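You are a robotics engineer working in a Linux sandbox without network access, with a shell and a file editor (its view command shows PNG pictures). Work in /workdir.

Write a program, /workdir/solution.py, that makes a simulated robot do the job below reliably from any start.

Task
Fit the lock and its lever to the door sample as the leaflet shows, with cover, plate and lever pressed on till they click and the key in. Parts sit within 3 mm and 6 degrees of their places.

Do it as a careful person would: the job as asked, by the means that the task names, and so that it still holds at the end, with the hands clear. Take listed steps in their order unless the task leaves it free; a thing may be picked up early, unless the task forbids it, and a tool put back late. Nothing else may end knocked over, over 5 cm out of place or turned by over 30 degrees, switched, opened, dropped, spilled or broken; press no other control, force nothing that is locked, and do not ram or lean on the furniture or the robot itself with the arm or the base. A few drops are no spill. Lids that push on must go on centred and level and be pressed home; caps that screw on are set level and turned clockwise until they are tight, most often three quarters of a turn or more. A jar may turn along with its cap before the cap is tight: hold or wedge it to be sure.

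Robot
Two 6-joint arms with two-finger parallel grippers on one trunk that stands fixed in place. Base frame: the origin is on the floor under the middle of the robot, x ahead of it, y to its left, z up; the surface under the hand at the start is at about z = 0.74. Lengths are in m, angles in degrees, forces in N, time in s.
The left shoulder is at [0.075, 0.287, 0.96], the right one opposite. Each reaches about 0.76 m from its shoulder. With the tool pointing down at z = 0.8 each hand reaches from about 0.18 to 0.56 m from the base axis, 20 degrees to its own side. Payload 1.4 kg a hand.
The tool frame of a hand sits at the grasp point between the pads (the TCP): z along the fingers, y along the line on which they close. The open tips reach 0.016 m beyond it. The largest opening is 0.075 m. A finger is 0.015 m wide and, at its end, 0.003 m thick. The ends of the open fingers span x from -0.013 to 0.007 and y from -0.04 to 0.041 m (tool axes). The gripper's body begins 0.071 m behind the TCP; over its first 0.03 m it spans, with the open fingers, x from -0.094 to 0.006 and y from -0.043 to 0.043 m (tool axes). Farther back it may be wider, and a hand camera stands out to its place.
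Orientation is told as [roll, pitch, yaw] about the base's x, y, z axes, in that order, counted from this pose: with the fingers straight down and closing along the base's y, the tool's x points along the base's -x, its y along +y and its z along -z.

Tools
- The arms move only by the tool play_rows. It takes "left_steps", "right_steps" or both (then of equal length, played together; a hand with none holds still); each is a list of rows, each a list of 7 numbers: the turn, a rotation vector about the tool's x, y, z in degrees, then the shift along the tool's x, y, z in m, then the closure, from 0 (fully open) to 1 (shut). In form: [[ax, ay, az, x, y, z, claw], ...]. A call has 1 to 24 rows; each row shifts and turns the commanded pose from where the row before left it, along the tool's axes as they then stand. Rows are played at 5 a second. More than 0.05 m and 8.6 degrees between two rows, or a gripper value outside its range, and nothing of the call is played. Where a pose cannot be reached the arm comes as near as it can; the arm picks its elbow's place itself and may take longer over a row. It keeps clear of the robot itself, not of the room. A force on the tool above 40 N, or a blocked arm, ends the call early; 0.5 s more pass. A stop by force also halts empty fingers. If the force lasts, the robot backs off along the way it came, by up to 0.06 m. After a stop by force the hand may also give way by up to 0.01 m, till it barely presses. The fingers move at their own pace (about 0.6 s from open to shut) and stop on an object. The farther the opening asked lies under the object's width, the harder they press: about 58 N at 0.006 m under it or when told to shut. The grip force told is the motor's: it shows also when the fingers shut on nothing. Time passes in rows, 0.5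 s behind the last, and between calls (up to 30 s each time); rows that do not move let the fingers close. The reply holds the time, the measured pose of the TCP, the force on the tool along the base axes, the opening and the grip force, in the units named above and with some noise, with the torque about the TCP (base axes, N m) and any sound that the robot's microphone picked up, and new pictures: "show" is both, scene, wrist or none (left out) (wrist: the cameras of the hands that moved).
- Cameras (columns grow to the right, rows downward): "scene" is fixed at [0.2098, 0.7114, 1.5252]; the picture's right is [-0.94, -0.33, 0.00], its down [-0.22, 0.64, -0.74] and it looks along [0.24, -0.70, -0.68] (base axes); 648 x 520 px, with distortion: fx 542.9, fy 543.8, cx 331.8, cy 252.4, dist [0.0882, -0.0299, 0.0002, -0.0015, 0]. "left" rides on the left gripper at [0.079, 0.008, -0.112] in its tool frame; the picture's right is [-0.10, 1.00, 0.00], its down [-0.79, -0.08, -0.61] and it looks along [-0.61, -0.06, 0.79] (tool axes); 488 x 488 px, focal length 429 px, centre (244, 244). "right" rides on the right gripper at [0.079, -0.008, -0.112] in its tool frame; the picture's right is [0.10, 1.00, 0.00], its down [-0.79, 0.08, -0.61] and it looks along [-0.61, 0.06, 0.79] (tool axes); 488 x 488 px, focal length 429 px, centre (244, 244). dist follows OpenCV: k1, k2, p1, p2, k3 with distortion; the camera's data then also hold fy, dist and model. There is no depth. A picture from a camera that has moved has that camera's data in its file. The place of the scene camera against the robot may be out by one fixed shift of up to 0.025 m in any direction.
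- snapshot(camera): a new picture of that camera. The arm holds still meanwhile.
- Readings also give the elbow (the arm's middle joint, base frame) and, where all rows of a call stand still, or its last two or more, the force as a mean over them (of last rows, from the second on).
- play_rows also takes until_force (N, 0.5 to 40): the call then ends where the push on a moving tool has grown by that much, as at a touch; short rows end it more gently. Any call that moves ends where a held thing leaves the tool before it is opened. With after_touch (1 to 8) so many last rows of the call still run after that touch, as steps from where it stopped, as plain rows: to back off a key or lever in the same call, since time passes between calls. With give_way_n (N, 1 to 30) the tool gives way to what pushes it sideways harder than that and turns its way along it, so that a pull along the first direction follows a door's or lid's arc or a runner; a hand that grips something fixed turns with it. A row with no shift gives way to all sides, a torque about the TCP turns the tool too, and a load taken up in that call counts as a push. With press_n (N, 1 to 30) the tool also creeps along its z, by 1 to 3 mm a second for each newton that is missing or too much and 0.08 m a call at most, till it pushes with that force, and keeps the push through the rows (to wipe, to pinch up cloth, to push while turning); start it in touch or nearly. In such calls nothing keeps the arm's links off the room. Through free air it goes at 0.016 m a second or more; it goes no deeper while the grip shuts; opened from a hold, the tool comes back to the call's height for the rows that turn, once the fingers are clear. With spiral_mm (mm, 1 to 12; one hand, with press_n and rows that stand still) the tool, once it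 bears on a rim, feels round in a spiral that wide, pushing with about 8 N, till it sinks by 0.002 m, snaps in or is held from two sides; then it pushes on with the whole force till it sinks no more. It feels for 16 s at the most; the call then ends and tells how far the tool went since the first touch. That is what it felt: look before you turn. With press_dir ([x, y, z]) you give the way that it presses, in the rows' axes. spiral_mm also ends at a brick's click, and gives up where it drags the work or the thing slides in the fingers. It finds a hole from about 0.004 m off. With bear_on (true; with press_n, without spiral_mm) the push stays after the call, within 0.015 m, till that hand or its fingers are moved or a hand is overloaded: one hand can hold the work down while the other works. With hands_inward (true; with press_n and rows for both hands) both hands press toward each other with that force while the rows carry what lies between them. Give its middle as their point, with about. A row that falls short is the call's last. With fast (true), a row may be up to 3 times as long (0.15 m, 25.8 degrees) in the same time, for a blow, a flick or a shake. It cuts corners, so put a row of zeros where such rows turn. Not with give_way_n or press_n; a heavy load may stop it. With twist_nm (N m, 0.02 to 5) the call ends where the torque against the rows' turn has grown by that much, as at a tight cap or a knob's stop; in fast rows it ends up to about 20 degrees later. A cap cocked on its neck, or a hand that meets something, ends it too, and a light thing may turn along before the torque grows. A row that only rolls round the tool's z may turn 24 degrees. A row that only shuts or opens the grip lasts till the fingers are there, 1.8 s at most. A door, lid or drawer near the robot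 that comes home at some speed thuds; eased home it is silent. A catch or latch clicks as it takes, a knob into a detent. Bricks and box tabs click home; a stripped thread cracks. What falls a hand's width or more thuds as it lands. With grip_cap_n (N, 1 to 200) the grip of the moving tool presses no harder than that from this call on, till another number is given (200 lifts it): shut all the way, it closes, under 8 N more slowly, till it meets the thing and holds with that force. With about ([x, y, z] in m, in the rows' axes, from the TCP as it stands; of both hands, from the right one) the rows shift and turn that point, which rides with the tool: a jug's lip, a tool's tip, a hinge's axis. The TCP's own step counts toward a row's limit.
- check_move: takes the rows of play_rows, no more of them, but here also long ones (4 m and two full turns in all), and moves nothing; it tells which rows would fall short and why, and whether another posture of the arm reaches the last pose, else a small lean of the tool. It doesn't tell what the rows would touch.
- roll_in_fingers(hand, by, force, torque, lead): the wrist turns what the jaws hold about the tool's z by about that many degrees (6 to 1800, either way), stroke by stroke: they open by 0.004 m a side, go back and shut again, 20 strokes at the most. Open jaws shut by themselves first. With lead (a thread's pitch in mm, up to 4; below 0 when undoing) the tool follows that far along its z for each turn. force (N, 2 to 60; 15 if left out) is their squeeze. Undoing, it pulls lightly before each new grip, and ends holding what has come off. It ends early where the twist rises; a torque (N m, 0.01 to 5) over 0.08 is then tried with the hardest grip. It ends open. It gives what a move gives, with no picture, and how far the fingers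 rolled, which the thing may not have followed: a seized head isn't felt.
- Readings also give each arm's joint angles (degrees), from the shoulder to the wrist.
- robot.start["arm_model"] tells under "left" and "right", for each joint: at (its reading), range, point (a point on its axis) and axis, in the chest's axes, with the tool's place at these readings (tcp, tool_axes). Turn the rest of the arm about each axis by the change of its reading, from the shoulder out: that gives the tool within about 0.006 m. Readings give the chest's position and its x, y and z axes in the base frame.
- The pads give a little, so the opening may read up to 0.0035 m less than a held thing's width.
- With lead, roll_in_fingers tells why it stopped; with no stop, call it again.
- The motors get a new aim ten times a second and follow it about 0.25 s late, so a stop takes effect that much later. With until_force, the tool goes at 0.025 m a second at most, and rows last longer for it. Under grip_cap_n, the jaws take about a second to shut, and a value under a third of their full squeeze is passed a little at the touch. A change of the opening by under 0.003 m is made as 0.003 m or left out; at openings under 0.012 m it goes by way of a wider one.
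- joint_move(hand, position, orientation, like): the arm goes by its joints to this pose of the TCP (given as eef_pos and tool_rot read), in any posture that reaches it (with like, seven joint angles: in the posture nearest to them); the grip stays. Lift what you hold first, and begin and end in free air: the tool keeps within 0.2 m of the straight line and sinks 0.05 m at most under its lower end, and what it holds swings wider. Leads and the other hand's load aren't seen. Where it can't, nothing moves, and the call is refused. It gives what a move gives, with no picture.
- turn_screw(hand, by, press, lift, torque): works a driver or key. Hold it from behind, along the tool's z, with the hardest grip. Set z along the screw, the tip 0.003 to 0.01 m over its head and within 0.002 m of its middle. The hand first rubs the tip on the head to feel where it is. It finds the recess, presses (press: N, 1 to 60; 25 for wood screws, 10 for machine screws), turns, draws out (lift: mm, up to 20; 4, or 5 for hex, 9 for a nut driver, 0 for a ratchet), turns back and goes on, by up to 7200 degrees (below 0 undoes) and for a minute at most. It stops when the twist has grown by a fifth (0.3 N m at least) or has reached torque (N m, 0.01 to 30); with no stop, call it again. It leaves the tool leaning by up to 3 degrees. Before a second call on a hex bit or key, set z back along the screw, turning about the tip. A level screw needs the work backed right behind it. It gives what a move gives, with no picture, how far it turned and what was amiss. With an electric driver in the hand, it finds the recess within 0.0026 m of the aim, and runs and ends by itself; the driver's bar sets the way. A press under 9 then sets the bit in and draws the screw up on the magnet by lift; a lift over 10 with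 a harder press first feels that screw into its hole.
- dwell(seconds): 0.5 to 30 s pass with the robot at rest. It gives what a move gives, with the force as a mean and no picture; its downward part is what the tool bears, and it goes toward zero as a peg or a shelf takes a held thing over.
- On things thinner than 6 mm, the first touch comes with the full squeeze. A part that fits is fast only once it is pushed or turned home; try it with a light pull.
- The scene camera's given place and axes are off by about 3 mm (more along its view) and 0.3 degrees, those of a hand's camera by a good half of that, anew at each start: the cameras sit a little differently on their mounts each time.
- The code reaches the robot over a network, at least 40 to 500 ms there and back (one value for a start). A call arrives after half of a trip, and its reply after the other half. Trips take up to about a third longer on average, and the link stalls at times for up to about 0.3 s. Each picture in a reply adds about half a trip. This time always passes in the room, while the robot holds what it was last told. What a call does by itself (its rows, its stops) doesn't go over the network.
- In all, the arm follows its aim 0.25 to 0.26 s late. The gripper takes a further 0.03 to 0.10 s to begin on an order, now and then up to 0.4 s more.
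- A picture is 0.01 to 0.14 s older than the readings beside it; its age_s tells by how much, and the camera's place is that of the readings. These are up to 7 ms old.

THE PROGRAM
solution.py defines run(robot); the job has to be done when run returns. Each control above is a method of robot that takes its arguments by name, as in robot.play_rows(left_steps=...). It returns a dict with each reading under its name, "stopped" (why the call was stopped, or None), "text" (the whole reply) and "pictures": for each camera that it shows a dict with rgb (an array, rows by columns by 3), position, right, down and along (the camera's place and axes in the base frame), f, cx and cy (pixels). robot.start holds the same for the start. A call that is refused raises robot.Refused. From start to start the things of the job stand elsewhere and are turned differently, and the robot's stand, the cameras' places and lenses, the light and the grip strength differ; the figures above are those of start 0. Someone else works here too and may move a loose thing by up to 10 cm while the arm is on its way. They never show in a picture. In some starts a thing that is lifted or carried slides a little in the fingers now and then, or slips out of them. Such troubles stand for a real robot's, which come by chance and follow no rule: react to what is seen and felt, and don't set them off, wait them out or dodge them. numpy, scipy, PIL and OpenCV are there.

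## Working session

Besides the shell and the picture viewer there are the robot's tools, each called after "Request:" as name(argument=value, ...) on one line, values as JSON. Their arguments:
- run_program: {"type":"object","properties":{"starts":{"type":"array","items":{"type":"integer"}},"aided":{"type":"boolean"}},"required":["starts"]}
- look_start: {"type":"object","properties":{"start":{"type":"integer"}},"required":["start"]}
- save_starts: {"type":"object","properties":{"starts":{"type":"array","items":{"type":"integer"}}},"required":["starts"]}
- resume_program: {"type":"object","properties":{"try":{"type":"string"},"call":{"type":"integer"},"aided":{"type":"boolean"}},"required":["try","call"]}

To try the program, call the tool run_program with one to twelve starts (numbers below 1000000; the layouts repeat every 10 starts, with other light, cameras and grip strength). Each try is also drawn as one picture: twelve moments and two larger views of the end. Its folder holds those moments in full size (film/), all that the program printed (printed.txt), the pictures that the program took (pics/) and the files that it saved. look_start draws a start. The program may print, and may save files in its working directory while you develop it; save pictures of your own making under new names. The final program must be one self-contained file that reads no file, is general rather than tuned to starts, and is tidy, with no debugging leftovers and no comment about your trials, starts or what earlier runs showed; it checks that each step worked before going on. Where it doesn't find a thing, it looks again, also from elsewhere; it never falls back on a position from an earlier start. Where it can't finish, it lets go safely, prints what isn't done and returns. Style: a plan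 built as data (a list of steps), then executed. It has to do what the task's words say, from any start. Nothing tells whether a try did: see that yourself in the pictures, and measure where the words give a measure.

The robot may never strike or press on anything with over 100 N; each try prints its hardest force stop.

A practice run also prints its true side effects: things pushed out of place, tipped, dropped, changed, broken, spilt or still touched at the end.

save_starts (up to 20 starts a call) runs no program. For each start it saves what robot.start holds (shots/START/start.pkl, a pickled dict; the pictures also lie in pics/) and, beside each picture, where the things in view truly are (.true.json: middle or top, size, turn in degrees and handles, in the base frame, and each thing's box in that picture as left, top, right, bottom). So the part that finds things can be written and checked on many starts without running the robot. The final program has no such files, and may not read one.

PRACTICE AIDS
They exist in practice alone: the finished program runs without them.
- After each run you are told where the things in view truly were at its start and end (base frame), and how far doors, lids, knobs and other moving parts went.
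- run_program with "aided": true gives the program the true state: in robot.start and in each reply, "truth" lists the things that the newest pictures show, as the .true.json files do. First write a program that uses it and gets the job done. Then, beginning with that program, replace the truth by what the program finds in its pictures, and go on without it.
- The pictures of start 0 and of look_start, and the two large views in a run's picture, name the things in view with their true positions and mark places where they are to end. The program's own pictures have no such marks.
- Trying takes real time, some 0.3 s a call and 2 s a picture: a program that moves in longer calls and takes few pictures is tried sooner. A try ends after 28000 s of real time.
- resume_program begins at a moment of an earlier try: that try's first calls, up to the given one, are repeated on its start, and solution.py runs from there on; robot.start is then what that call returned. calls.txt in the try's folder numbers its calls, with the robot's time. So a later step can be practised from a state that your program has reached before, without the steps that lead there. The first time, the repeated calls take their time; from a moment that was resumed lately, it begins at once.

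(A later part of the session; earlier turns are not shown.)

```bash
cd /workdir; cat src/d_vision.py src/e_belief.py src/f_eyes.py
```

```text
# ---------------------------------------------------------------- pictures

class Picture:
    """A hand camera's picture with its edge strengths and the shapes that block part of it."""

    def __init__(self, data):
        self.rgb = data["rgb"]
        self.focal = data["f"]
        self.centre = np.array([data["cx"], data["cy"]]) - 0.5
        self.size = np.array(self.rgb.shape[1::-1])
        self.blockers = []
        self.smooth = cv2.GaussianBlur(self.rgb.astype(np.float32), (0, 0), 0.7)
        self.level = cv2.GaussianBlur(self.smooth.mean(2), (0, 0), 4) + 25
        dx, dy = (cv2.Sobel(self.smooth, -1, *k, scale=1 / 8) / self.level[..., None] for k in ((1, 0), (0, 1)))
        self.slopes = dx, dy
        self.faint = max(0.012, 1.6 * np.median(np.sqrt((dx * dx + dy * dy).sum(2))[:170]))
        self.fields = {}
        red, green, blue = np.log(cv2.GaussianBlur(self.smooth, (0, 0), 1) + 8).transpose(2, 0, 1)
        warmth, yellow = red - blue, 1.5 * green - 0.5 * red - blue
        brass = (yellow > np.clip(np.median(yellow[:170]), 0.1, 0.22) + 0.15) & (self.level > 55)
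        self.paints = {"grey": (warmth < np.clip(np.median(warmth[:170]), 0.27, 0.48) - 0.12) & (self.level > 70),
                       "brass": cv2.dilate(brass.astype(np.uint8), np.ones((5, 5), np.uint8)) > 0,
                       "any": np.ones(warmth.shape, bool)}

    def at(self, values, pixels):
        """The values under these pixels, with 0 outside the picture."""
        whole = np.clip(pixels + 0.5, 0, self.size - 1).astype(np.int32)
        return values[whole[..., 1], whole[..., 0]] * (np.abs(whole - pixels).max(-1) < 1)

    def pixels(self, points):
        return self.centre + self.focal * points[..., :2] / np.maximum(points[..., 2:], 0.01)

    def field(self, blur):
        """Per pixel: the edges' doubled direction and the way in which it gets brighter, both bounded."""
        if blur not in self.fields:
            dx, dy = self.slopes
            power = (dx * dx + dy * dy).sum(2) + (2 * self.faint) ** 2
            rise = 1 / np.sqrt(3 * (power + (4 * self.faint) ** 2))
            planes = [(dx * dx - dy * dy).sum(2) / power, 2 * (dx * dy).sum(2) / power,
                      dx.sum(2) * rise, dy.sum(2) * rise]
            self.fields[blur] = cv2.GaussianBlur(np.dstack(planes).astype(np.float32), (0, 0), blur)
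        return self.fields[blur]

    def unblocked(self, points, blockers=()):
        """Which points, given in the camera's frame, are in the picture and not behind something."""
        pixels = self.pixels(points)
        free = (points[:, 2] > 0.03) & (pixels > 3).all(1) & (pixels < self.size - 4).all(1)
        for shape, place, grow in [*self.blockers, *blockers]:
            back = inv(place)
            free[free] = ~shape.hides(carry(back, points[free]), back[:3, 3], grow)
        return free

    def project(self, shape, place, blockers=(), clip=True):
        """Points, pixels, edge normals and shades of a shape that stands at `place` in the camera's frame."""
        eye = inv(place)[:3, 3]
        edges = shape.seen_from(eye)
        total = ~shape.hides(edges[:, :3], eye)
        edges = edges[total]
        if clip:
            edges = edges[self.unblocked(carry(place, edges[:, :3]), blockers)]
        pixels = self.pixels(carry(place, edges[:, :3]))
        along = unit(self.pixels(carry(place, edges[:, :3] + 1e-4 * edges[:, 3:6])) - pixels + 1e-12)
        return edges[:, :3], pixels, np.c_[along[:, 1], -along[:, 0]], edges[:, 6]

    def crossings(self, pixels, normals, shades, reach, most=5):
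        """Offsets and strengths of the strongest edges that lie across each normal, within reach."""
        steps = np.arange(-reach - 1, reach + 1.01, 0.5)
        along = np.c_[-normals[:, 1], normals[:, 0]]
        profile = 0
        for k in (-1.5, 0, 1.5):
            grid = ((pixels + k * along)[:, None] + steps[None, :, None] * normals[:, None]).astype(np.float32)
            profile = profile + cv2.remap(self.smooth, grid, None, cv2.INTER_CUBIC, borderMode=cv2.BORDER_REPLICATE)
        level = self.level[pixels[:, 1].astype(int), pixels[:, 0].astype(int)]
        slope = (profile[:, 2:] - profile[:, :-2]) / (3 * level[:, None, None])
        size = np.linalg.norm(slope, axis=2)
        before, here, after = size[:, :-2], size[:, 1:-1], size[:, 2:]
        peak = (here > after) & (here >= before) & ~((shades[:, None] > 0) & (slope[:, 1:-1].sum(2) > 0))
        offsets = steps[2:-2] + 0.25 * (before - after) / np.minimum(before - 2 * here + after, -1e-9)
        order = np.argsort(-here * peak, axis=1)[:, :most]
        here, peak, offsets = (np.take_along_axis(v, order, 1) for v in (here, peak, offsets))
        strength = peak * here ** 2 / (here ** 2 + (1.5 * self.faint) ** 2) * (0.75 + 0.25 * here / (here + 0.1))
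        return np.where(peak, offsets, 0), strength


class Fit:
    """Where a shape stands in a camera's frame, how well its edges agree, and what they tell."""

    def __init__(self, place, matches=(), shades=(), information=np.zeros((6, 6)), pull=np.zeros(6)):
        self.place, self.count = place, len(matches)
        self.quality = np.mean(matches) if self.count else 0.0
        holes = np.compress(shades, matches)
        self.holes = holes.mean() if len(holes) >= 10 else None
        temper = np.linalg.inv(np.eye(6) + information @ spread(0.12, 0.06))
        self.information, self.pull = temper @ information, temper @ pull

    def good(self, quality=0.42, count=30):
        return self.quality >= quality and self.count >= count

    def __repr__(self):
        return "%.2f/%d" % (self.quality, self.count) + ("" if self.holes is None else "/%.2f" % self.holes)


def pixel_slopes(picture, place, points, normals):
    """How far each edge point moves along its normal as the shape shifts and turns in its own frame."""
    seen = carry(place, points)
    pull = picture.focal / seen[:, 2:] * np.c_[normals, -(normals * seen[:, :2]).sum(1) / seen[:, 2]]
    pull = pull @ place[:3, :3]
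    return np.c_[pull, np.cross(points, pull)]


def refine(picture, shape, start, expected, stiffness, blockers=(), reach=6.0):
    """Draws a shape onto the picture's edges, first loosely, then tightly, held by a prior pose."""
    place = start
    for reach, widths in ((reach, np.geomspace(reach / 2, 1.0, 6)), (3.0, (1.0, 0.8, 0.6, 0.5, 0.5))):
        points, pixels, normals, shades = picture.project(shape, place, blockers)
        if len(points) < 8:
            return Fit(place)
        offsets, strength = picture.crossings(pixels, normals, shades, reach)
        for width in widths:
            misses = offsets - ((picture.pixels(carry(place, points)) - pixels) * normals).sum(1)[:, None]
            likely = strength * np.exp(-0.5 * (misses / width) ** 2)
            share = likely / (likely.sum(1, keepdims=True) + 0.12)
            slopes = pixel_slopes(picture, place, points, normals)
            scale = 1 / (2.0 * width) ** 2
            information = scale * (slopes.T * share.sum(1)) @ slopes
            pull = scale * slopes.T @ (share * misses).sum(1) - stiffness @ six_of(inv(expected) @ place)
            place = place @ nudge(np.linalg.solve(information + stiffness, pull))
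    matches = (strength * np.exp(-0.5 * (misses / 0.7) ** 2)).max(1)
    return Fit(place, matches, shades, information, stiffness @ six_of(inv(expected) @ place))


def spread(shift_mm, turn_degrees):
    """The covariance of a pose with these standard deviations along and about its axes."""
    return np.diag(np.r_[np.broadcast_to(shift_mm, 3) * MM, np.radians(np.broadcast_to(turn_degrees, 3))] ** 2)


def agreement(picture, blur, pixels, normals, shades, free):
    """The mean agreement of edge samples with the picture, for many placings at once."""
    columns, rows = (np.clip(pixels[..., k] + 0.5, 0, picture.size[k] - 1).astype(np.int32) for k in (0, 1))
    nx, ny = normals[..., 0], normals[..., 1]
    weights = np.stack([nx * nx - ny * ny, 2 * nx * ny, -1.5 * nx * shades, -1.5 * ny * shades], -1)
    values = np.einsum("...k,...k->...", picture.field(blur)[rows, columns], weights.astype(np.float32))
    visible = picture.at(free, pixels)
    return (values * visible).sum(-1) / np.maximum(visible.sum(-1), 0.7 * len(shades))


def fit_near(picture, shape, expected, covariance, blockers=(), tries=4):
    """The best fit of a shape near an expected pose. Starts are drawn from the pose's covariance."""
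    stiffness = np.linalg.inv(covariance)
    points, pixels, normals, shades = picture.project(shape, expected, blockers)
    if len(points) < 8:
        return Fit(expected)
    slopes = pixel_slopes(picture, expected, points, normals)
    reach = np.sqrt(np.mean(np.einsum("ij,jk,ik->i", slopes, covariance, slopes)))
    starts = [expected]
    if reach > 1.5:
        keep = slice(None, None, max(1, len(points) // 110))
        random = np.random.default_rng(0)
        root = np.linalg.cholesky(covariance)
        draws, free = np.zeros((1, 6)), np.ones(picture.size[::-1], bool)
        for size, blur in ((1.2, 3.0), (0.5, 2.0), (0.25, 1.2), (0.12, 1.2)):
            draws = np.repeat(draws, 900 // len(draws), 0)
            draws = draws + size * random.normal(size=draws.shape)
            moves = draws @ root.T
            moved = points[keep] @ Rotation.from_rotvec(moves[:, 3:]).as_matrix().transpose(0, 2, 1) + moves[:, None, :3]
            score = agreement(picture, blur, picture.pixels(carry(expected, moved)), normals[keep], shades[keep], free)
            draws = draws[np.argsort(0.001 * (draws ** 2).sum(1) - score)[:15]]
        starts += [expected @ nudge(root @ draw) for draw in draws[:tries - 1]]
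    fits = [refine(picture, shape, start, expected, stiffness, blockers, np.clip(2 * reach, 3, 7) if k == 0 else 4.0)
            for k, start in enumerate(starts)]

    def merit(fit):
        off = six_of(inv(expected) @ fit.place)
        return fit.quality * min(1, fit.count / (0.8 * len(points))) - 0.002 * off @ stiffness @ off
    return max(fits, key=merit)


def sweep(picture, camera, kind, area, most=4):
    """Likely poses on the table of a kind of thing, anywhere in the area (x0, x1, y0, y1)."""
    rows, columns = np.mgrid[0:picture.size[1]:4, 0:picture.size[0]:4] + 2.0
    rays = np.c_[(np.c_[columns.ravel(), rows.ravel()] - picture.centre) / picture.focal, np.ones(rows.size)]
    free = picture.unblocked(0.2 * rays).reshape(rows.shape).repeat(4, 0).repeat(4, 1)
    back = inv(camera)
    tile = 20 * kind.step
    grid = np.stack(np.meshgrid(*[(np.arange(20) - 9.5) * kind.step] * 2, [0.0]), -1).reshape(-1, 3)
    found = []
    for x in np.arange(area[0] + tile / 2, area[1] + tile / 2, tile):
        for y in np.arange(area[2] + tile / 2, area[3] + tile / 2, tile):
            probes = carry(back, grid[:, None] + carry(kind.resting, kind.probes) + (x, y, 0))
            fitting = picture.at(picture.paints[kind.paint] & free, picture.pixels(probes)).mean(1) >= 0.7
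            if not fitting.any():
                continue
            offsets = grid[fitting]
            blur = float(np.clip(np.round(kind.step * picture.focal / probes[..., 2].mean() * 1.2) / 2, 1, 4))
            for yaw in kind.yaws:
                place = flat(x, y, 0, yaw) @ kind.resting
                points, _, normals, shades = picture.project(kind.shape, back @ place, clip=False)
                keep = slice(None, None, max(1, len(points) // 70))
                seen = carry(back @ place, points[keep])[None] + (offsets @ back[:3, :3].T)[:, None]
                score = agreement(picture, blur, picture.pixels(seen), normals[keep], shades[keep], free)
                found.append((score.max() * np.sqrt(blur), shifted(place, offsets[score.argmax()])))
    found.sort(key=lambda entry: -entry[0])
    best = []
    for _, place in found[:60]:
        if len(best) < most and all(np.dot(apart(place, other), (100, 0.05)) > 1.2 for other in best):
            best.append(place)
    return best


# ---------------------------------------------------------------- arms and beliefs

HANDS = ("left", "right")
TABLE = 0.74
STIFFNESS = np.array([80, 80, 80, 10, 10, 10.0])
FLEX = 1 / 12


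def read_pose(reply, hand):
    axes = Rotation.from_euler("xyz", reply[hand + "_tool_rot"], degrees=True).as_matrix()
    return pose(reply[hand + "_eef_pos"], axes @ np.diag([-1.0, 1, -1]))


def camera_pose(data):
    return pose(data["position"], Rotation.from_matrix(np.c_[data["right"], data["down"], data["along"]]).as_matrix())


class Chain:
    """An arm's geometry: a swivel, three parallel joints, and two wrist joints whose axes meet."""

    def __init__(self, start, hand):
        model, moving = start["arm_model"][hand], [0, 1, 3, 4, 5, 6]
        at, points, axes = (np.array(model[key], float)[moving] for key in ("at", "point", "axis"))
        self.limits = np.array(model["range"], float)[moving]
        self.limits[0] = np.sort(-axes[0, 2] * self.limits[0])
        self.base = start["chest position"] + np.r_[points[0, :2], points[1, 2]]
        self.shoulder = np.linalg.norm(points[1, :2] - points[0, :2])
        wrist = points[4] + axes[4] * ((points[5] - points[4]) @ axes[4])
        self.lengths = np.linalg.norm(np.diff([*points[1:4], wrist], axis=0), axis=1)
        forearm = (points[3] - points[2]) @ turn(Z, axes[0, 2] * at[0])
        self.bend = np.degrees(np.arctan2(forearm[0], forearm[2])) - at[1] - at[2]
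        self.tip = np.array(model["tool_axes"]) @ (model["tcp"] - wrist)

    def links(self, q):
        """The tool's pose, and for each joint a point on its axis and that axis."""
        swivel = turn(Z, -q[0])
        angles = np.radians(np.cumsum(q[1:4]) + (0, self.bend, 0))
        steps = self.lengths[:, None] * (np.sin(angles)[:, None] * swivel[:, 0] + np.cos(angles)[:, None] * Z)
        points = self.base + np.cumsum([0 * Z, self.shoulder * swivel[:, 0], *steps, 0 * Z], axis=0)
        pitched = swivel @ rot(Y * angles[2])
        axes = pitched @ turn(X, 90 - q[4]) @ turn(Z, -q[5])
        lines = np.array([-Z, *[swivel[:, 1]] * 3, -pitched[:, 0], -axes[:, 2]])
        return pose(points[5] + axes @ self.tip, axes), points, lines

    def tool(self, q):
        return self.links(q)[0]

    def own_weight(self, q):
        """The torques that the arm's own weight puts on its joints."""
        tool, points, lines = self.links(q)
        middles = [*(points[1:4] + points[2:5]) / 2, carry(tool, (-0.03, 0, -0.1))]
        return sum(np.cross(lines, middle - points) @ -Z * weight * (np.arange(6) < joints)
                   for middle, weight, joints in zip(middles, (9.8, 8.8, 4.9, 8.8), (2, 3, 4, 6)))

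    def slopes(self, q):
        """How the tool shifts and turns in its own frame per radian of each joint."""
        tool, points, lines = self.links(q)
        return np.c_[np.cross(lines, tool[:3, 3] - points) @ tool[:3, :3], lines @ tool[:3, :3]].T

    def joints(self, tool):
        """The joint angles for a tool pose. Out of reach, the elbow's angle lies below its range."""
        wrist = tool[:3, 3] - tool[:3, :3] @ self.tip - self.base
        swivel = -np.degrees(np.arctan2(wrist[1], wrist[0]))
        axes = turn(Z, swivel) @ tool[:3, :3]
        pitch = np.arctan2(axes[0, 2], axes[2, 2]) % (2 * np.pi)
        out = np.hypot(*wrist[:2]) - self.shoulder - self.lengths[2] * np.sin(pitch)
        up = wrist[2] - self.lengths[2] * np.cos(pitch)
        upper, lower = self.lengths[:2]
        cosine = (out ** 2 + up ** 2 - upper ** 2 - lower ** 2) / (2 * upper * lower)
        elbow = np.arccos(np.clip(cosine, -1, 1)) - 10 * max(cosine - 1, 0) - (cosine > 1)
        lift = np.arctan2(out, up) - np.arctan2(lower * np.sin(elbow), upper + lower * np.cos(elbow))
        side, roll = np.arcsin(np.clip(-axes[1, 2], -1, 1)), np.arctan2(axes[1, 0], axes[1, 1])
        q = np.degrees([0, lift, elbow, pitch - lift - elbow, -side, -roll])
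        return q + (swivel, 0, -self.bend, self.bend, 90, 0)

    def margin(self, q):
        """Degrees left to the nearest joint limit; a nearly straight elbow counts as one."""
        return min((q - self.limits[:, 0]).min(), (self.limits[:, 1] - q).min(), (q[2] + self.bend - 22) / 2)


def adjoint(a):
    """Carries a small shift and turn from the frame `a` to the frame that it is given in."""
    result = np.kron(np.eye(2), a[:3, :3])
    result[:3, 3:] = np.cross(a[:3, 3], a[:3, :3].T).T
    return result


class Belief:
    """A Kalman filter over the arms' errors and a tree of poses: cameras and things hang on parents.

    Each arm has a lasting error per joint and a passing one, which fades as the arm moves. Beyond
    what the motors read, the links have backlash and flex by a share of what the motors give.
    """

    LASTING = np.radians([1.0, 1.5, 1.5, 2.5, 2.5, 2.5])
    PASSING = np.radians([0.07, 0.07, 0.08, 0.13, 0.13, 0.13])
    BACKLASH = np.array([0.12, 0.02, 0, 0, 0.05, 0.02])

    def __init__(self, start):
        self.chains = {hand: Chain(start, hand) for hand in HANDS}
        self.q, self.errors, self.mounts, self.parent, self.local, self.slot = {}, {}, {}, {}, {}, {}
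        self.cov = np.zeros((0, 0))
        self.give = {hand: np.zeros(6) for hand in HANDS}
        for hand in HANDS:
            self.q[hand] = self.chains[hand].joints(read_pose(start, hand))
            self.errors[hand] = np.zeros(12)
            self.extend(hand, np.diag(np.r_[self.LASTING, self.PASSING] ** 2))
            self.mounts[hand] = inv(read_pose(start, hand)) @ camera_pose(start["pictures"][hand])
            self.put(hand + " camera", hand, self.mounts[hand], spread((1.6, 1.6, 3), 0.2))

    def extend(self, name, cov):
        self.slot[name] = slice(len(self.cov), len(self.cov) + len(cov))
        self.cov = np.pad(self.cov, (0, len(cov)))
        self.cov[self.slot[name], self.slot[name]] = cov

    def put(self, name, parent, local, cov):
        """Forgets what was known of a thing and sets it anew."""
        if name not in self.slot:
            self.extend(name, cov)
        rows = self.slot[name]
        self.cov[rows], self.cov[:, rows] = 0, 0
        self.cov[rows, rows] = cov
        self.parent[name], self.local[name] = parent, local

    def loosen(self, name, cov):
        self.cov[self.slot[name], self.slot[name]] += cov

    def hang(self, name, parent):
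        """Gives a thing another parent where it stands."""
        self.local[name], slopes = self.between(parent, name)
        change = np.eye(len(self.cov))
        change[self.slot[name]] = slopes
        self.cov = change @ self.cov @ change.T
        self.parent[name] = parent

    def moved(self, hand, read, trail=0.0):
        """Takes in a new reading of the tool's pose; `trail` tells from which side the joints came."""
        q, before = self.chains[hand].joints(read), self.q[hand]
        q = np.clip(np.where(np.abs(q - before) > 1, q - trail, before), q - self.BACKLASH, q + self.BACKLASH)
        way = np.abs(q - before).max()
        keep = np.exp(-(way / 25) ** 0.7) if way > 0.1 else 1.0
        scale = np.ones(len(self.cov))
        scale[self.slot[hand]][6:] = keep
        self.cov *= np.outer(scale, scale)
        self.loosen(hand, np.diag(np.r_[self.PASSING ** 2 * way / 400, self.PASSING ** 2 * (1 - keep ** 2)]))
        self.errors[hand][6:] *= keep
        self.q[hand] = q

    def offsets(self, hand, q):
        """True less read joint angles in degrees, for an unloaded arm at about these joints."""
        return np.degrees(self.errors[hand][:6] + self.errors[hand][6:] + FLEX * self.chains[hand].own_weight(q) / STIFFNESS)

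    def joints(self, hand):
        return self.q[hand] + self.offsets(hand, self.q[hand]) - FLEX * self.give[hand]

    def place(self, name):
        if name in HANDS:
            return self.chains[name].tool(self.joints(name))
        return np.eye(4) if name == "room" else self.place(self.parent[name]) @ self.local[name]

    def slopes(self, name):
        result = np.zeros((6, len(self.cov)))
        if name in HANDS:
            result[:, self.slot[name]] = np.tile(self.chains[name].slopes(self.joints(name)), 2)
        elif name != "room":
            result = adjoint(inv(self.local[name])) @ self.slopes(self.parent[name])
            result[:, self.slot[name]] += np.eye(6)
        return result

    def between(self, frame, name):
        """A thing's pose in another's frame, and its slopes with respect to the filter's state."""
        place = inv(self.place(frame)) @ self.place(name)
        return place, self.slopes(name) - adjoint(inv(place)) @ self.slopes(frame)

    def expect(self, frame, name):
        place, slopes = self.between(frame, name)
        return place, slopes @ self.cov @ slopes.T

    def learn(self, frame, name, place, information, pull=np.zeros(6)):
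        """Takes in a measured pose of a thing in a frame; `pull` is the evidence's slope at that pose."""
        total = np.zeros(len(self.cov))
        for _ in range(3):
            now, slopes = self.between(frame, name)
            gain = self.cov @ slopes.T @ np.linalg.inv(np.eye(6) + information @ slopes @ self.cov @ slopes.T)
            step = gain @ (pull + information @ (six_of(inv(now) @ place) + slopes @ total)) - total
            total += step
            for key, rows in self.slot.items():
                if key in HANDS:
                    self.errors[key] += step[rows]
                else:
                    self.local[key] = self.local[key] @ nudge(step[rows])
        self.cov -= gain @ information @ slopes @ self.cov
        self.cov = (self.cov + self.cov.T) / 2

    def surprise(self, frame, name, fit):
        """The squared number of standard deviations by which a fit departs from what was expected."""
        now, cov = self.expect(frame, name)
        pull = fit.pull + fit.information @ six_of(inv(now) @ fit.place)
        information = fit.information + np.linalg.inv(spread(300, 100))
        return pull @ np.linalg.solve(information + information @ cov @ information, pull)


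# ---------------------------------------------------------------- finding and following things

class Kind:
    """A thing that rests on the table: its shape and height, and how it is looked for."""

    def __init__(self, shape, height, yaws=(0,), step=0.002, paint="any", probes=((0, 0, 0),), least=(0.6, 90)):
        self.shape, self.resting, self.yaws, self.step = shape, pose(height * MM * Z), yaws, step
        self.paint, self.probes, self.least = paint, np.array(probes) * MM, least


def kinds():
    ring = [(21, 0, 0), (0, 21, 0), (-21, 0, 0), (0, -21, 0)]
    return {
        "door": Kind(door_with_mortise(), 65.5, range(-20, 21, 4), 0.004, least=(0.6, 250)),
        "holder": Kind(holder_shape(), 30, range(-48, 49, 4), 0.004, least=(0.62, 150)),
        "lock": Kind(lock_shape(), 31, range(-48, 49, 4), 0.004, "grey", [(-10, -35, 7)], (0.62, 220)),
        "cylinder": Kind(cylinder_shape(), 68, range(0, 360, 20), 0.002, "brass", [(0, 0, -5), (0, 0, -30)], (0.56, 100)),
        "plate": Kind(plate_shape(), 8.9, range(0, 360, 20), 0.002, "grey", ring, (0.7, 110)),
        "cover": Kind(cover_shape(), 8.9, (0,), 0.002, "grey", ring, (0.74, 90)),
    }


BENCH = (0.16, 0.78, -0.64, 0.64)


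class Eyes:
    """Fits the things' shapes to the hand cameras' pictures and keeps the belief up to date."""

    def __init__(self, start):
        self.belief = Belief(start)
        self.kinds = kinds()
        self.shapes = {}
        self.opening = {hand: start[hand + "_gripper_width"] for hand in HANDS}
        self.belief.put("table", "room", pose(TABLE * Z), spread((0, 0, 3), (0.05, 0.05, 0)))
        self.add("platform", platform_shape(), "room", np.eye(4), spread(0, 0))

    def open_picture(self, hand, data):
        picture = Picture(data)
        picture.hand, picture.camera = hand, hand + " camera"
        picture.read = camera_pose(data) @ inv(self.belief.mounts[hand])
        picture.blockers = [(finger_shape(self.opening[hand]), inv(self.belief.local[picture.camera]), 1.5 * MM)]
        self.belief.moved(hand, picture.read)
        return picture

    def blockers(self, picture, name):
        back = inv(self.belief.place(picture.camera))
        other = HANDS[picture.hand == "left"]
        found = [(shape, back @ self.belief.place(key), -0.6 * MM) for key, shape in self.shapes.items() if key != name]
        return found + [(hand_shape(round(self.opening[other] / 0.002) * 0.002), back @ self.belief.place(other), 2 * MM)]

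    def see_fingers(self, picture):
        """Learns from the fingers' edges how the camera sits on its hand."""
        shape = finger_shape(self.opening[picture.hand])
        shape.solids = []
        blockers, picture.blockers = picture.blockers, []
        expected, cov = self.belief.expect(picture.camera, picture.hand)
        fit = fit_near(picture, shape, expected, 2 * cov + spread(0.3, 0.05), tries=8)
        picture.blockers = blockers
        if fit.good(0.68):
            self.belief.learn(picture.camera, picture.hand, fit.place, fit.information, fit.pull)
        return fit

    def see(self, picture, name, doubt=spread(0.5, 0.3), quality=0.42, count=30):
        """Fits a thing near where it is believed to be. Gives the fit, or None if it isn't seen there."""
        expected, cov = self.belief.expect(picture.camera, name)
        shape, blockers = self.shapes[name], self.blockers(picture, name)
        if len(picture.project(shape, expected, blockers)[0]) < 0.8 * count:
            return None
        fit = fit_near(picture, shape, expected, 2 * cov + doubt, blockers)
        surprise = self.belief.surprise(picture.camera, name, fit)
        note(picture, name, fit, surprise)
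        if not fit.good(quality, count):
            return None
        if surprise > 30:
            self.belief.loosen(name, doubt)
        self.belief.learn(picture.camera, name, fit.place, fit.information, fit.pull)
        return fit

    def candidates(self, picture, name, area=BENCH):
        """Fits of a thing at the likeliest places on the table, best first."""
        kind = self.kinds[name]
        table, cov = self.belief.expect(picture.camera, "table")
        found = []
        for place in sweep(picture, inv(table), kind, area):
            spin = 0.5 * (kind.yaws[1] - kind.yaws[0]) if len(kind.yaws) > 1 else 0.1
            slopes = adjoint(inv(place))
            slopes[[0, 1, 5]] = 0
            doubt = slopes @ cov @ slopes.T + spread((kind.step / MM, kind.step / MM, 1), (0.3, 0.3, spin))
            doubt += np.linalg.norm(doubt[2, 2]) * np.diag([0.5, 0.5, 0, 0, 0, 0])
            found.append(fit_near(picture, kind.shape, table @ place, doubt, self.blockers(picture, name)))
        found.sort(key=lambda fit: -fit.quality * min(1, fit.count / 80))
        if found and found[0].good(0.35):
            doubt = spread(1.5, (1, 1, spin / 2) if kind.step > 0.003 else (0.2, 0.2, spin / 2))
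            again = fit_near(picture, kind.shape, found[0].place, doubt, self.blockers(picture, name), tries=6)
            if again.quality > found[0].quality + 0.02:
                found[0] = again
        return found

    def convincing(self, name, fit):
        holes = name == "cylinder" or (fit.holes or 0) > 0.66
        return fit.good(*self.kinds[name].least) and holes

    def add(self, name, shape, parent, local, cov):
        self.belief.put(name, parent, local, cov)
        self.shapes[name] = shape

    def settle(self, picture, name, fit):
        """Takes a fit as the first sight of a thing that rests on the table."""
        kind = self.kinds[name]
        place = self.belief.between("table", picture.camera)[0] @ fit.place
        resting = flat(*place[:2, 3], 0, yaw_of(place)) @ kind.resting
        self.add(name, kind.shape, "table", resting, spread((40, 40, 1.5 if name == "door" else 0.4), (0.1, 0.1, 5)))
        self.belief.learn(picture.camera, name, fit.place, fit.information, fit.pull)


def note(*what):
    pass
```

```bash
cd /workdir; cat src/g_arms.py src/h_parts.py src/i_search.py
```

```text
# ---------------------------------------------------------------- moving

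class Setback(Exception):
    """A step did not go as it should."""


def downward(azimuth, lean):
    """Tool axes with level closing: straight down, leaned forward by some degrees, turned to an azimuth."""
    return turn(Z, azimuth) @ turn(Y, -lean) @ np.diag([-1.0, 1, -1])


def eased(count):
    """Shares of a way for rows that start and stop gently."""
    t = np.arange(1, count + 1) / count
    return t - 0.6 * np.sin(2 * np.pi * t) / (2 * np.pi)


class Arms:
    """Moves the hands to true poses along ways that are clear of all that is known.

    The joints are springs with friction. So an arm's aim leads its joints by what its load and
    the wanted push bend them, by a learnt bias and by the play that friction leaves.
    """

    OPEN = 0.075
    PLAY = np.array([0.35, 0.65, 0.55, 0.6, 0.6, 0.45])
    TRAIL = np.array([0.2, 0.3, 0.12, 0.2, 0.28, 0.2])

    def __init__(self, robot, eyes):
        self.robot, self.eyes, self.belief = robot, eyes, eyes.belief
        self.chains = self.belief.chains
        self.claw = {hand: 0.0 for hand in HANDS}
        self.held = {hand: None for hand in HANDS}
        self.weight = {hand: (0.0, 0 * Z) for hand in HANDS}
        self.bias = {hand: np.zeros(6) for hand in HANDS}
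        self.idle_bias, self.trail = dict(self.bias), dict(self.bias)
        self.push = {hand: 0 * Z for hand in HANDS}
        self.point = dict(self.push)
        self.aim = {hand: self.belief.q[hand].copy() for hand in HANDS}
        self.absorb(robot.start)

    def absorb(self, reply):
        self.reply = reply
        for hand in HANDS:
            self.belief.moved(hand, read_pose(reply, hand), self.trail[hand])
            self.belief.give[hand] = self.aim[hand] - self.belief.q[hand] - self.bias[hand]
            self.eyes.opening[hand] = reply[hand + "_gripper_width"]
        return reply

    def picture(self, hand):
        reply = self.robot.snapshot(camera=hand)
        return self.eyes.open_picture(hand, reply["pictures"][hand])

    def as_read(self, hand, q):
        """What the joints will read in free air when they truly stand so."""
        weight, middle = self.weight[hand]
        q = q - self.belief.offsets(hand, q)
        return q + FLEX * self.bending(hand, q, weight * Z, middle) if weight else q

    def margin(self, hand, tool):
        chain = self.chains[hand]
        return chain.margin(chain.joints(tool) - np.degrees(self.belief.errors[hand][:6]))

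    def within_reach(self, hand, tool, most=10):
        """The pose leaned about its TCP as little as it takes to keep off the joints' limits."""
        across = np.cross(Z, unit((tool[:3, 3] - self.chains[hand].base) * (1, 1, 0)))
        leaned = [pose(tool[:3, 3], turn(across, lean) @ tool[:3, :3]) for lean in sorted(range(-most, most + 1), key=abs)]
        return next((option for option in leaned if self.margin(hand, option) > 4), tool)

    def bending(self, hand, q, force, point, torque=0 * Z):
        """The degrees by which the joints give when the tool bears with a force at one of its points."""
        tool, points, lines = self.chains[hand].links(q + np.degrees(self.belief.errors[hand][:6]))
        return np.degrees((np.cross(lines, carry(tool, point) - points) @ force + lines @ torque) / STIFFNESS)

    def steady(self, hand, q):
        """The aim that holds the arm at these joints in free air."""
        weight, middle = self.weight[hand]
        return q + self.bias[hand] + self.bending(hand, q, weight * Z, middle)

    def weigh(self, hand, middle):
        """Learns the weight of what the hand carries from how far the arm sags."""
        q = self.belief.q[hand]
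        per_newton = self.bending(hand, q, Z, middle) / self.PLAY
        sag = (self.aim[hand] - q - self.idle_bias[hand]) / self.PLAY
        self.weight[hand] = per_newton @ sag / (per_newton @ per_newton), middle
        self.bias[hand] = self.idle_bias[hand]
        return self.weight[hand][0]

    def lag(self, hand):
        return self.aim[hand] - self.steady(hand, self.belief.q[hand])

    def play(self, hand, aims, free=True):
        """Plays rows through these aims. In free air, what friction can't explain goes into the bias."""
        chain, rows, reached = self.chains[hand], [], []
        for aim in aims:
            before = reached[-1] if reached else self.aim[hand]
            aim = np.clip(aim, chain.limits[:, 0] + 1, chain.limits[:, 1] - 1)
            count = 1 + int(max(np.divide(apart(chain.tool(before), chain.tool(aim)), (0.04, 7))))
            for a, b in zip(np.linspace(before, aim, count + 1), np.linspace(before, aim, count + 1)[1:]):
                step = six_of(inv(chain.tool(a)) @ chain.tool(b))
                rows.append([*np.degrees(step[3:]).tolist(), *step[:3].tolist(), self.claw[hand]])
                reached.append(b)
        for first in range(0, len(rows), 24):
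            self.aim[hand] = reached[first:first + 24][-1]
            reply = self.absorb(self.robot.play_rows(**{hand + "_steps": rows[first:first + 24]}))
            if reply["stopped"] or "out of reach" in reply["text"]:
                self.aim[hand], self.push[hand] = self.steady(hand, self.belief.q[hand]), 0 * Z
                return self.absorb(reply)
        if free:
            lag = self.lag(hand) - self.trail[hand]
            self.bias[hand] = self.bias[hand] + lag - 0.45 * np.clip(lag, -self.PLAY, self.PLAY)
        return reply

    def follow(self, hand, path, force=0 * Z, point=0 * Z, free=True):
        """Leads the joints along a path of readings, while a point of the tool comes to bear with a force."""
        aims, before = [], self.belief.q[hand]
        lag = self.trail[hand]
        for q, push in zip(path, np.linspace(self.push[hand], force, len(path) + 1)[1:]):
            lag = np.clip(lag + 1.5 * (q - before), -self.TRAIL, self.TRAIL)
            aims.append(self.steady(hand, q) + lag + (1 + FLEX) * self.bending(hand, q, push, point if force.any() else self.point[hand]))
            before = q
        self.trail[hand], self.push[hand], self.point[hand] = lag, force, point
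        return self.play(hand, aims, free and not force.any())

    def fingers(self, hand, opening):
        self.claw[hand] = float(np.clip(1 - opening / self.OPEN, 0, 1))
        return self.play(hand, [self.aim[hand]] * 3, free=False)

    def line(self, hand, tool, pace, rows=2):
        """Joint readings along the straight way from where the tool is to a pose."""
        start = self.belief.place(hand)
        distance, angle = apart(start, tool)
        spin = rotvec(inv(start) @ tool)
        shares = eased(rows + int(max(distance / pace, angle / 3.5)))
        poses = [shifted(start @ pose(axes=rot(t * spin)), t * (tool - start)[:3, 3]) for t in shares]
        return [self.as_read(hand, self.chains[hand].joints(step)) for step in poses]

    def glide(self, hand, tool, pace=0.012, rows=2, **options):
        """Goes in a straight line, by about `pace` a row."""
        return self.follow(hand, self.line(hand, tool, pace, rows), **options)

    def miss(self, hand, tool):
        """The shift and the turn in degrees, along the room's axes, from the tool to a pose."""
        here = self.belief.place(hand)
        return tool[:3, 3] - here[:3, 3], np.degrees(rotvec(tool[:3, :3] @ here[:3, :3].T))

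    # -- room

    def bodies(self, hand, q, opening, load):
        """The shapes of an arm, and of a load given as (shape, pose in the tool), where these joints put them."""
        tool, points, lines = self.chains[hand].links(q)
        back = unit(points[2] - points[3])
        found = [(hand_shape(round(opening / 0.002) * 0.002), tool),
                 (forearm_shape(), pose(points[3], np.c_[np.cross(lines[3], back), lines[3], back]))]
        return found + ([(load[0], tool @ load[1])] if load else [])

    def load(self, hand):
        name = self.held[hand]
        return name and (self.eyes.shapes[name], self.belief.local[name])

    def obstacles(self, hand, without=()):
        names = [name for name in self.eyes.shapes if name not in (*without, *self.held.values())]
        return [(self.eyes.shapes[name], self.belief.place(name)) for name in names]

    def other_arm(self, hand):
        other = HANDS[hand == "left"]
        return self.bodies(other, self.belief.joints(other), self.eyes.opening[other], self.load(other))

    def room(self, bodies, obstacles, table=True, limit=0.03):
        """The least room between these bodies and the obstacles, up to a limit."""
        least = limit
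        for shape, place in bodies:
            if table:
                least = min(least, carry(place, shape.cloud)[:, 2].min() - self.belief.place("table")[2, 3])
            least = min([least] + [gap(shape, place, *obstacle, limit) for obstacle in obstacles])
        return least

    def raised(self, hand, q, degrees):
        """Joints that swing the arm up from the shoulder and keep the tool's pitch as far as they can."""
        return q + (0, -degrees, 0, min(degrees, max(self.chains[hand].limits[3, 1] - 6 - q[3], 0)), 0, 0)

    def route(self, hand, goal):
        """Joint waypoints to a goal; the way is lifted as much as it takes to be clear."""
        start = self.belief.joints(hand)
        obstacles = self.obstacles(hand) + self.other_arm(hand)
        opening = max(self.eyes.opening[hand], self.OPEN * (1 - self.claw[hand]))

        def room(q):
            return self.room(self.bodies(hand, q, opening, self.load(hand)), obstacles)
        ends = [(q, min(room(q), 0.025) - 0.003) for q in (start, goal)]
        best = (-np.inf, None)
        for first, last in ((0, 0), (6, 6), (12, 12), (18, 6), (6, 18), (20, 20), (30, 30), (42, 42)):
            way = [start, self.raised(hand, start, first), self.raised(hand, goal, last), goal]
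            worst = np.inf
            for a, b in zip(way, way[1:]):
                for q in np.linspace(a, b, 2 + int(np.abs((b - a) * (1, 1, 0.7, 0.5, 0.4, 0.4)).max() / 3))[1:]:
                    needed = min([0.022] + [near + 0.0015 * np.abs(q - end).max() for end, near in ends])
                    worst = min(worst, room(q) - needed) if worst > best[0] else worst
            if worst > best[0]:
                best = worst, way
            if worst >= 0:
                break
        if best[0] < -0.014:
            raise Setback("no clear way for the %s hand" % hand)
        return best[1]

    def travel(self, hand, tool, pace=1.0):
        """Goes through free air by the joints."""
        chain = self.chains[hand]
        way = [self.as_read(hand, q) for q in self.route(hand, chain.joints(tool))]
        fine = np.vstack([np.linspace(a, b, 40) for a, b in zip(way, way[1:])])
        poses = [chain.tool(q) for q in fine]
        costs = np.cumsum([0] + [max(np.divide(apart(a, b), (0.028, 4.8))) + 1e-9 for a, b in zip(poses, poses[1:])])
        marks = eased(2 + int(costs[-1] / pace)) * costs[-1]
        path = list(np.array([np.interp(marks, costs, column) for column in fine.T]).T)
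        reply = self.follow(hand, path + path[-1:])
        if reply["stopped"]:
            raise Setback("the %s hand was stopped on its way: %s" % (hand, reply["stopped"]))
        distance, angle = apart(self.belief.place(hand), tool)
        if distance > 0.006 or angle > 2:
            self.glide(hand, tool)

    def polar(self, hand, radius, azimuth, height, lean):
        """A tool pose by its distance from the arm's base and its azimuth, counted outward."""
        azimuth *= 1 if hand == "left" else -1
        place = self.chains[hand].base * (1, 1, 0) + turn(Z, azimuth) @ (radius, 0, TABLE + height)
        return pose(place, downward(azimuth, lean))

    def park(self, hand):
        home = self.polar(hand, 0.19, 20, 0.28, 3)
        if apart(self.belief.place(hand), home)[0] > 0.03:
            self.travel(hand, home)


# ---------------------------------------------------------------- the parts, their seats and their grips

class Grip:
    """A way to hold a part: the tool's pose in the part's frame and the point between the pads."""

    def __init__(self, tool, point, width, cost, way, tolerance, squares=False):
        self.tool, self.point, self.width, self.cost = tool, np.array(point) * MM, width * MM, cost
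        self.way, self.tolerance, self.squares = way, np.array(tolerance) * MM, squares


def grips_from_above(point, width, azimuths, cost=0.0, squares=False, ahead=2.0, leans=range(-15, 50, 5)):
    """Grips with level closing that bring the fingertips' lowest corner down to a point."""
    found = []
    for azimuth in azimuths:
        for lean in leans:
            axes = downward(azimuth, lean)
            corner = min(((7, 0, 16), (-5, 0, 15)), key=lambda tip: (axes @ tip)[2])
            place = np.add(point, turn(Z, azimuth) @ X * -ahead * np.sign(lean + 5)) - axes @ corner
            found.append(Grip(pose(place * MM, axes), point, width, cost + 0.12 * abs(lean - 5), -Z, (1.3, 1.3, 1.2), squares))
    return found


def lock_grips():
    """Grips from the front: one pad under the forend, the other over it with its tip on the case."""
    found = []
    for dip in range(14, 23, 2):
        along, _, up = turn(Y, dip).T
        for y in (-30, -17, -4):
            lower, upper = np.array([-55, y, -9.8]), np.array([-52, y, 9.8])
            tip = lower + along * (13.5 + (upper - lower) @ along)
            width = max((upper - lower) @ up, (7 - tip[2]) / up[2] - 0.5)
            for swing in range(-16, 25, 4):
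                for side in (-1, 1):
                    axes = turn(Y, dip) @ turn(Z, swing) @ np.c_[side * Y, side * Z, X]
                    place = tip + up * width / 2 - axes @ (1, 0, 15.5)
                    cost = 0.35 * (dip - 14) ** 2 + 0.1 * abs(swing) + 0.15 * (y + 30)
                    found.append(Grip(pose(place * MM, axes), (lower + upper) / 2, width, cost, along, (3, 2.5, 1.0)))
    return found


class Part:
    """How a part is taken and fitted. Lengths are given in millimetres, the seat in the door's frame.

    The part is lifted by `lift` to get free and starts `standoff` before its seat. Its `tip` may
    catch at the distances `catches`, and over the last `snap` it has to be pressed.
    """

    def __init__(self, name, seat, grips, lift, standoff, tip=(0, 0, 0), catches=(), snap=0, turns=(0,), twists=True,
                 way=-Z, slack=14, weight=0.3, middle=(0, 0, 0), entry=np.eye(4)):
        self.name, self.grips, self.turns, self.twists = name, grips, turns, twists
        self.seat, self.way, self.weight, self.entry = pose(np.array(seat) * MM), way, weight, entry
        self.lift, self.standoff, self.snap, self.slack = lift * MM, standoff * MM, snap * MM, slack * MM
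        self.tip, self.middle, self.catches = np.array(tip) * MM, np.array(middle) * MM, np.array(catches) * MM


LEADING_CORNER = np.array([24.7, -112.3, 0])
LOCK_DEPTH = 76.6


def parts():
    all_round = range(0, 360, 15)
    return {part.name: part for part in [
        Part("lock", (0, 0, -19.8), lock_grips(), 30, 85, way=X, slack=20, weight=4.4, middle=(-18, -30, 0),
             entry=about(LEADING_CORNER, turn(Z, 3) @ turn(Y, 3))),
        Part("cylinder", (0, -72, 14),
             grips_from_above((0, -3, -10.5), 17, (90, 270)) + grips_from_above((0, -8, -10.5), 33, (0, 180), 3),
             15, 60, (0, -6, -68), (54, 41.2), weight=2.3, middle=(0, -6, -34)),
        Part("spindle", (0, 0, 38), grips_from_above((0, 0, -18), 8, range(0, 360, 90), squares=True),
             32, 60, (0, 0, -92), (54, 41.2), turns=range(0, 360, 90), middle=(0, 0, -46)),
        Part("rose", (0, 0, 7.7), grips_from_above((0, 0, -6), 50, all_round),
             18, 52, (0, 0, -7.8), (38, 10), turns=(0, 180), slack=20),
        Part("cover", (0, 0, 9), grips_from_above((0, 0, -7), 54, all_round),
             12, 43, (0, 0, -5), (30, 7.7), 4, turns=all_round, twists=False, slack=20),
        Part("plate", (0, -80.1, 8.9), grips_from_above((0, 0, -7), 54, all_round),
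             12, 20, (0, 0, -9), (14,), 4, slack=20),
        Part("lever", (0, 0, 9), grips_from_above((0, 0, 28), 19, (0, 180)),
             32, 35, (0, 0, 0), (29,), 5, weight=1.5, middle=(45, 0, 45)),
        Part("key", (0, -72, 40),
             grips_from_above((0, 0, -16), 5.2, (90, 270), squares=True) + grips_from_above((0, 0, -16), 24.6, (0, 180), 3),
             32, 36, (0, 0, -56), (30,)),
    ]}


ON_HOLDER = {"spindle": (spindle_shape, (-40, 75, 67)), "rose": (rose_shape, (30, 60, 7.7)),
             "lever": (lever_shape, (20, -60, 0.3)), "key": (key_shape, (-40, -60, 30))}


# ---------------------------------------------------------------- looking

class Lookout:
    """Takes the cameras to where they see what is wanted."""

    SURVEY = [(0.33, -35, 0.33, 20), (0.42, -33, 0.26, 24), (0.2, -40, 0.27, 3), (0.2, 10, 0.27, 3), (0.33, 8, 0.33, 20)]
    FARTHER = [(0.3, 25, 0.3, 8), (0.42, 20, 0.3, 18), (0.42, -8, 0.3, 18), (0.14, -15, 0.3, -5), (0.22, 50, 0.3, 0),
               (0.3, -60, 0.3, 8), (0.28, -15, 0.24, 5)]

    def __init__(self, arms):
        self.arms, self.eyes, self.belief = arms, arms.eyes, arms.belief
        self.calibrated = set()

    def landmarks(self, picture):
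        for name in ("door", "holder"):
            if name in self.eyes.shapes:
                self.eyes.see(picture, name, quality=0.5, count=45)

    def look(self, hand, *names, **options):
        """Takes a picture and fits the landmarks and the named things. Gives the last one's fit."""
        picture = self.arms.picture(hand)
        self.landmarks(picture)
        return [None, *[self.eyes.see(picture, name, **options) for name in names]][-1]

    def calibrate(self, picture):
        """Ties an arm's errors to the door sample by a first sight of it."""
        self.eyes.see_fingers(picture)
        fits = self.eyes.candidates(picture, "door", (0.4, 0.72, -0.2, 0.2))
        if not fits or not self.eyes.convincing("door", fits[0]):
            return
        if "door" in self.eyes.shapes:
            self.belief.learn(picture.camera, "door", fits[0].place, fits[0].information, fits[0].pull)
        else:
            self.eyes.settle(picture, "door", fits[0])
            self.eyes.add("stand", stand_shape(), "door", np.eye(4), spread(0, 0))
        self.calibrated.add(picture.hand)

    def spot(self, picture, name, area=BENCH):
        """Searches a picture for a thing that rests on the table and enters it if it is there."""
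        fits = [fit for fit in self.eyes.candidates(picture, name, area) if self.eyes.convincing(name, fit)]
        note(picture, name, fits[0] if fits else Fit(np.eye(4)), -1)
        if not fits:
            return False
        self.eyes.settle(picture, name, fits[0])
        if name == "lock":
            self.eyes.add("rest", rest_shape(), "table", self.belief.local[name], spread(0, 0))
        if name == "holder":
            for key, (shape, place) in ON_HOLDER.items():
                if self.belief.parent.get(key, "holder") == "holder":
                    self.eyes.add(key, shape(), "holder", pose(np.array(place) * MM), spread(0.6, 1.5))
        return True

    def survey(self, names):
        """Looks round with both hands till all these things are found."""
        for views in (self.SURVEY, self.FARTHER):
            for hand in HANDS:
                if self.arms.held[hand]:
                    continue
                for view in views:
                    if len(self.calibrated) == 2 and all(name in self.eyes.shapes for name in names):
                        break
                    self.arms.travel(hand, self.arms.polar(hand, *view))
                    picture = self.arms.picture(hand)
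                    if hand not in self.calibrated:
                        self.calibrate(picture)
                    else:
                        self.landmarks(picture)
                    for name in names if hand in self.calibrated else ():
                        if name not in self.eyes.shapes:
                            self.spot(picture, name)
                        elif name != "holder":
                            self.eyes.see(picture, name, quality=0.55, count=self.eyes.kinds[name].least[1])
                self.arms.park(hand)
        missing = [name for name in ("door", *names) if name not in self.eyes.shapes]
        if missing or len(self.calibrated) < 2:
            raise Setback("could not find the " + ", ".join(missing or ["door"]))

    def viewpoint(self, hand, target, avoid=(), distance=0.21, elevation=55, azimuth=None, margin=0.025):
        """A tool pose from which the hand's camera sees a point above its fingers, clear of what is to be avoided."""
        arms = self.arms
        inward = target - arms.chains[hand].base
        facing = np.degrees(np.arctan2(inward[1], inward[0]))
        wanted = facing if azimuth is None else azimuth
        aim = turn(X, -np.degrees(np.arctan(115 / 429)))
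        options = []
        for far in distance + np.array([0, 0.04, 0.08, 0.14]):
            for steep in range(20, 86, 8):
                for round_ in facing + np.arange(-100, 101, 12.5):
                    sight = turn(Z, round_) @ turn(Y, steep)
                    axes = sight @ np.c_[Y, Z, X] @ aim
                    tool = pose(target - far * sight[:, 0], axes) @ inv(self.belief.local[hand + " camera"])
                    if arms.margin(hand, tool) > 5:
                        cost = (far - distance) * 400 + 0.7 * abs(steep - elevation) + 0.4 * abs(wrap(round_ - wanted))
                        options.append((cost, tool))
        obstacles = arms.obstacles(hand) + list(avoid)
        for _, tool in sorted(options, key=lambda option: option[0]):
            eye = (tool @ self.belief.local[hand + " camera"])[:3, 3]
            near = target + 0.03 * unit(eye - target) + 0.008 * np.vstack([np.eye(3), -np.eye(3)])
            if any(shape.hides(carry(inv(place), near), carry(inv(place), eye)).sum() > 1 for shape, place in obstacles):
                continue
            bodies = arms.bodies(hand, arms.chains[hand].joints(tool), arms.OPEN, None)
            if arms.room(bodies, obstacles, limit=margin) >= margin:
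                return tool
        return None
```

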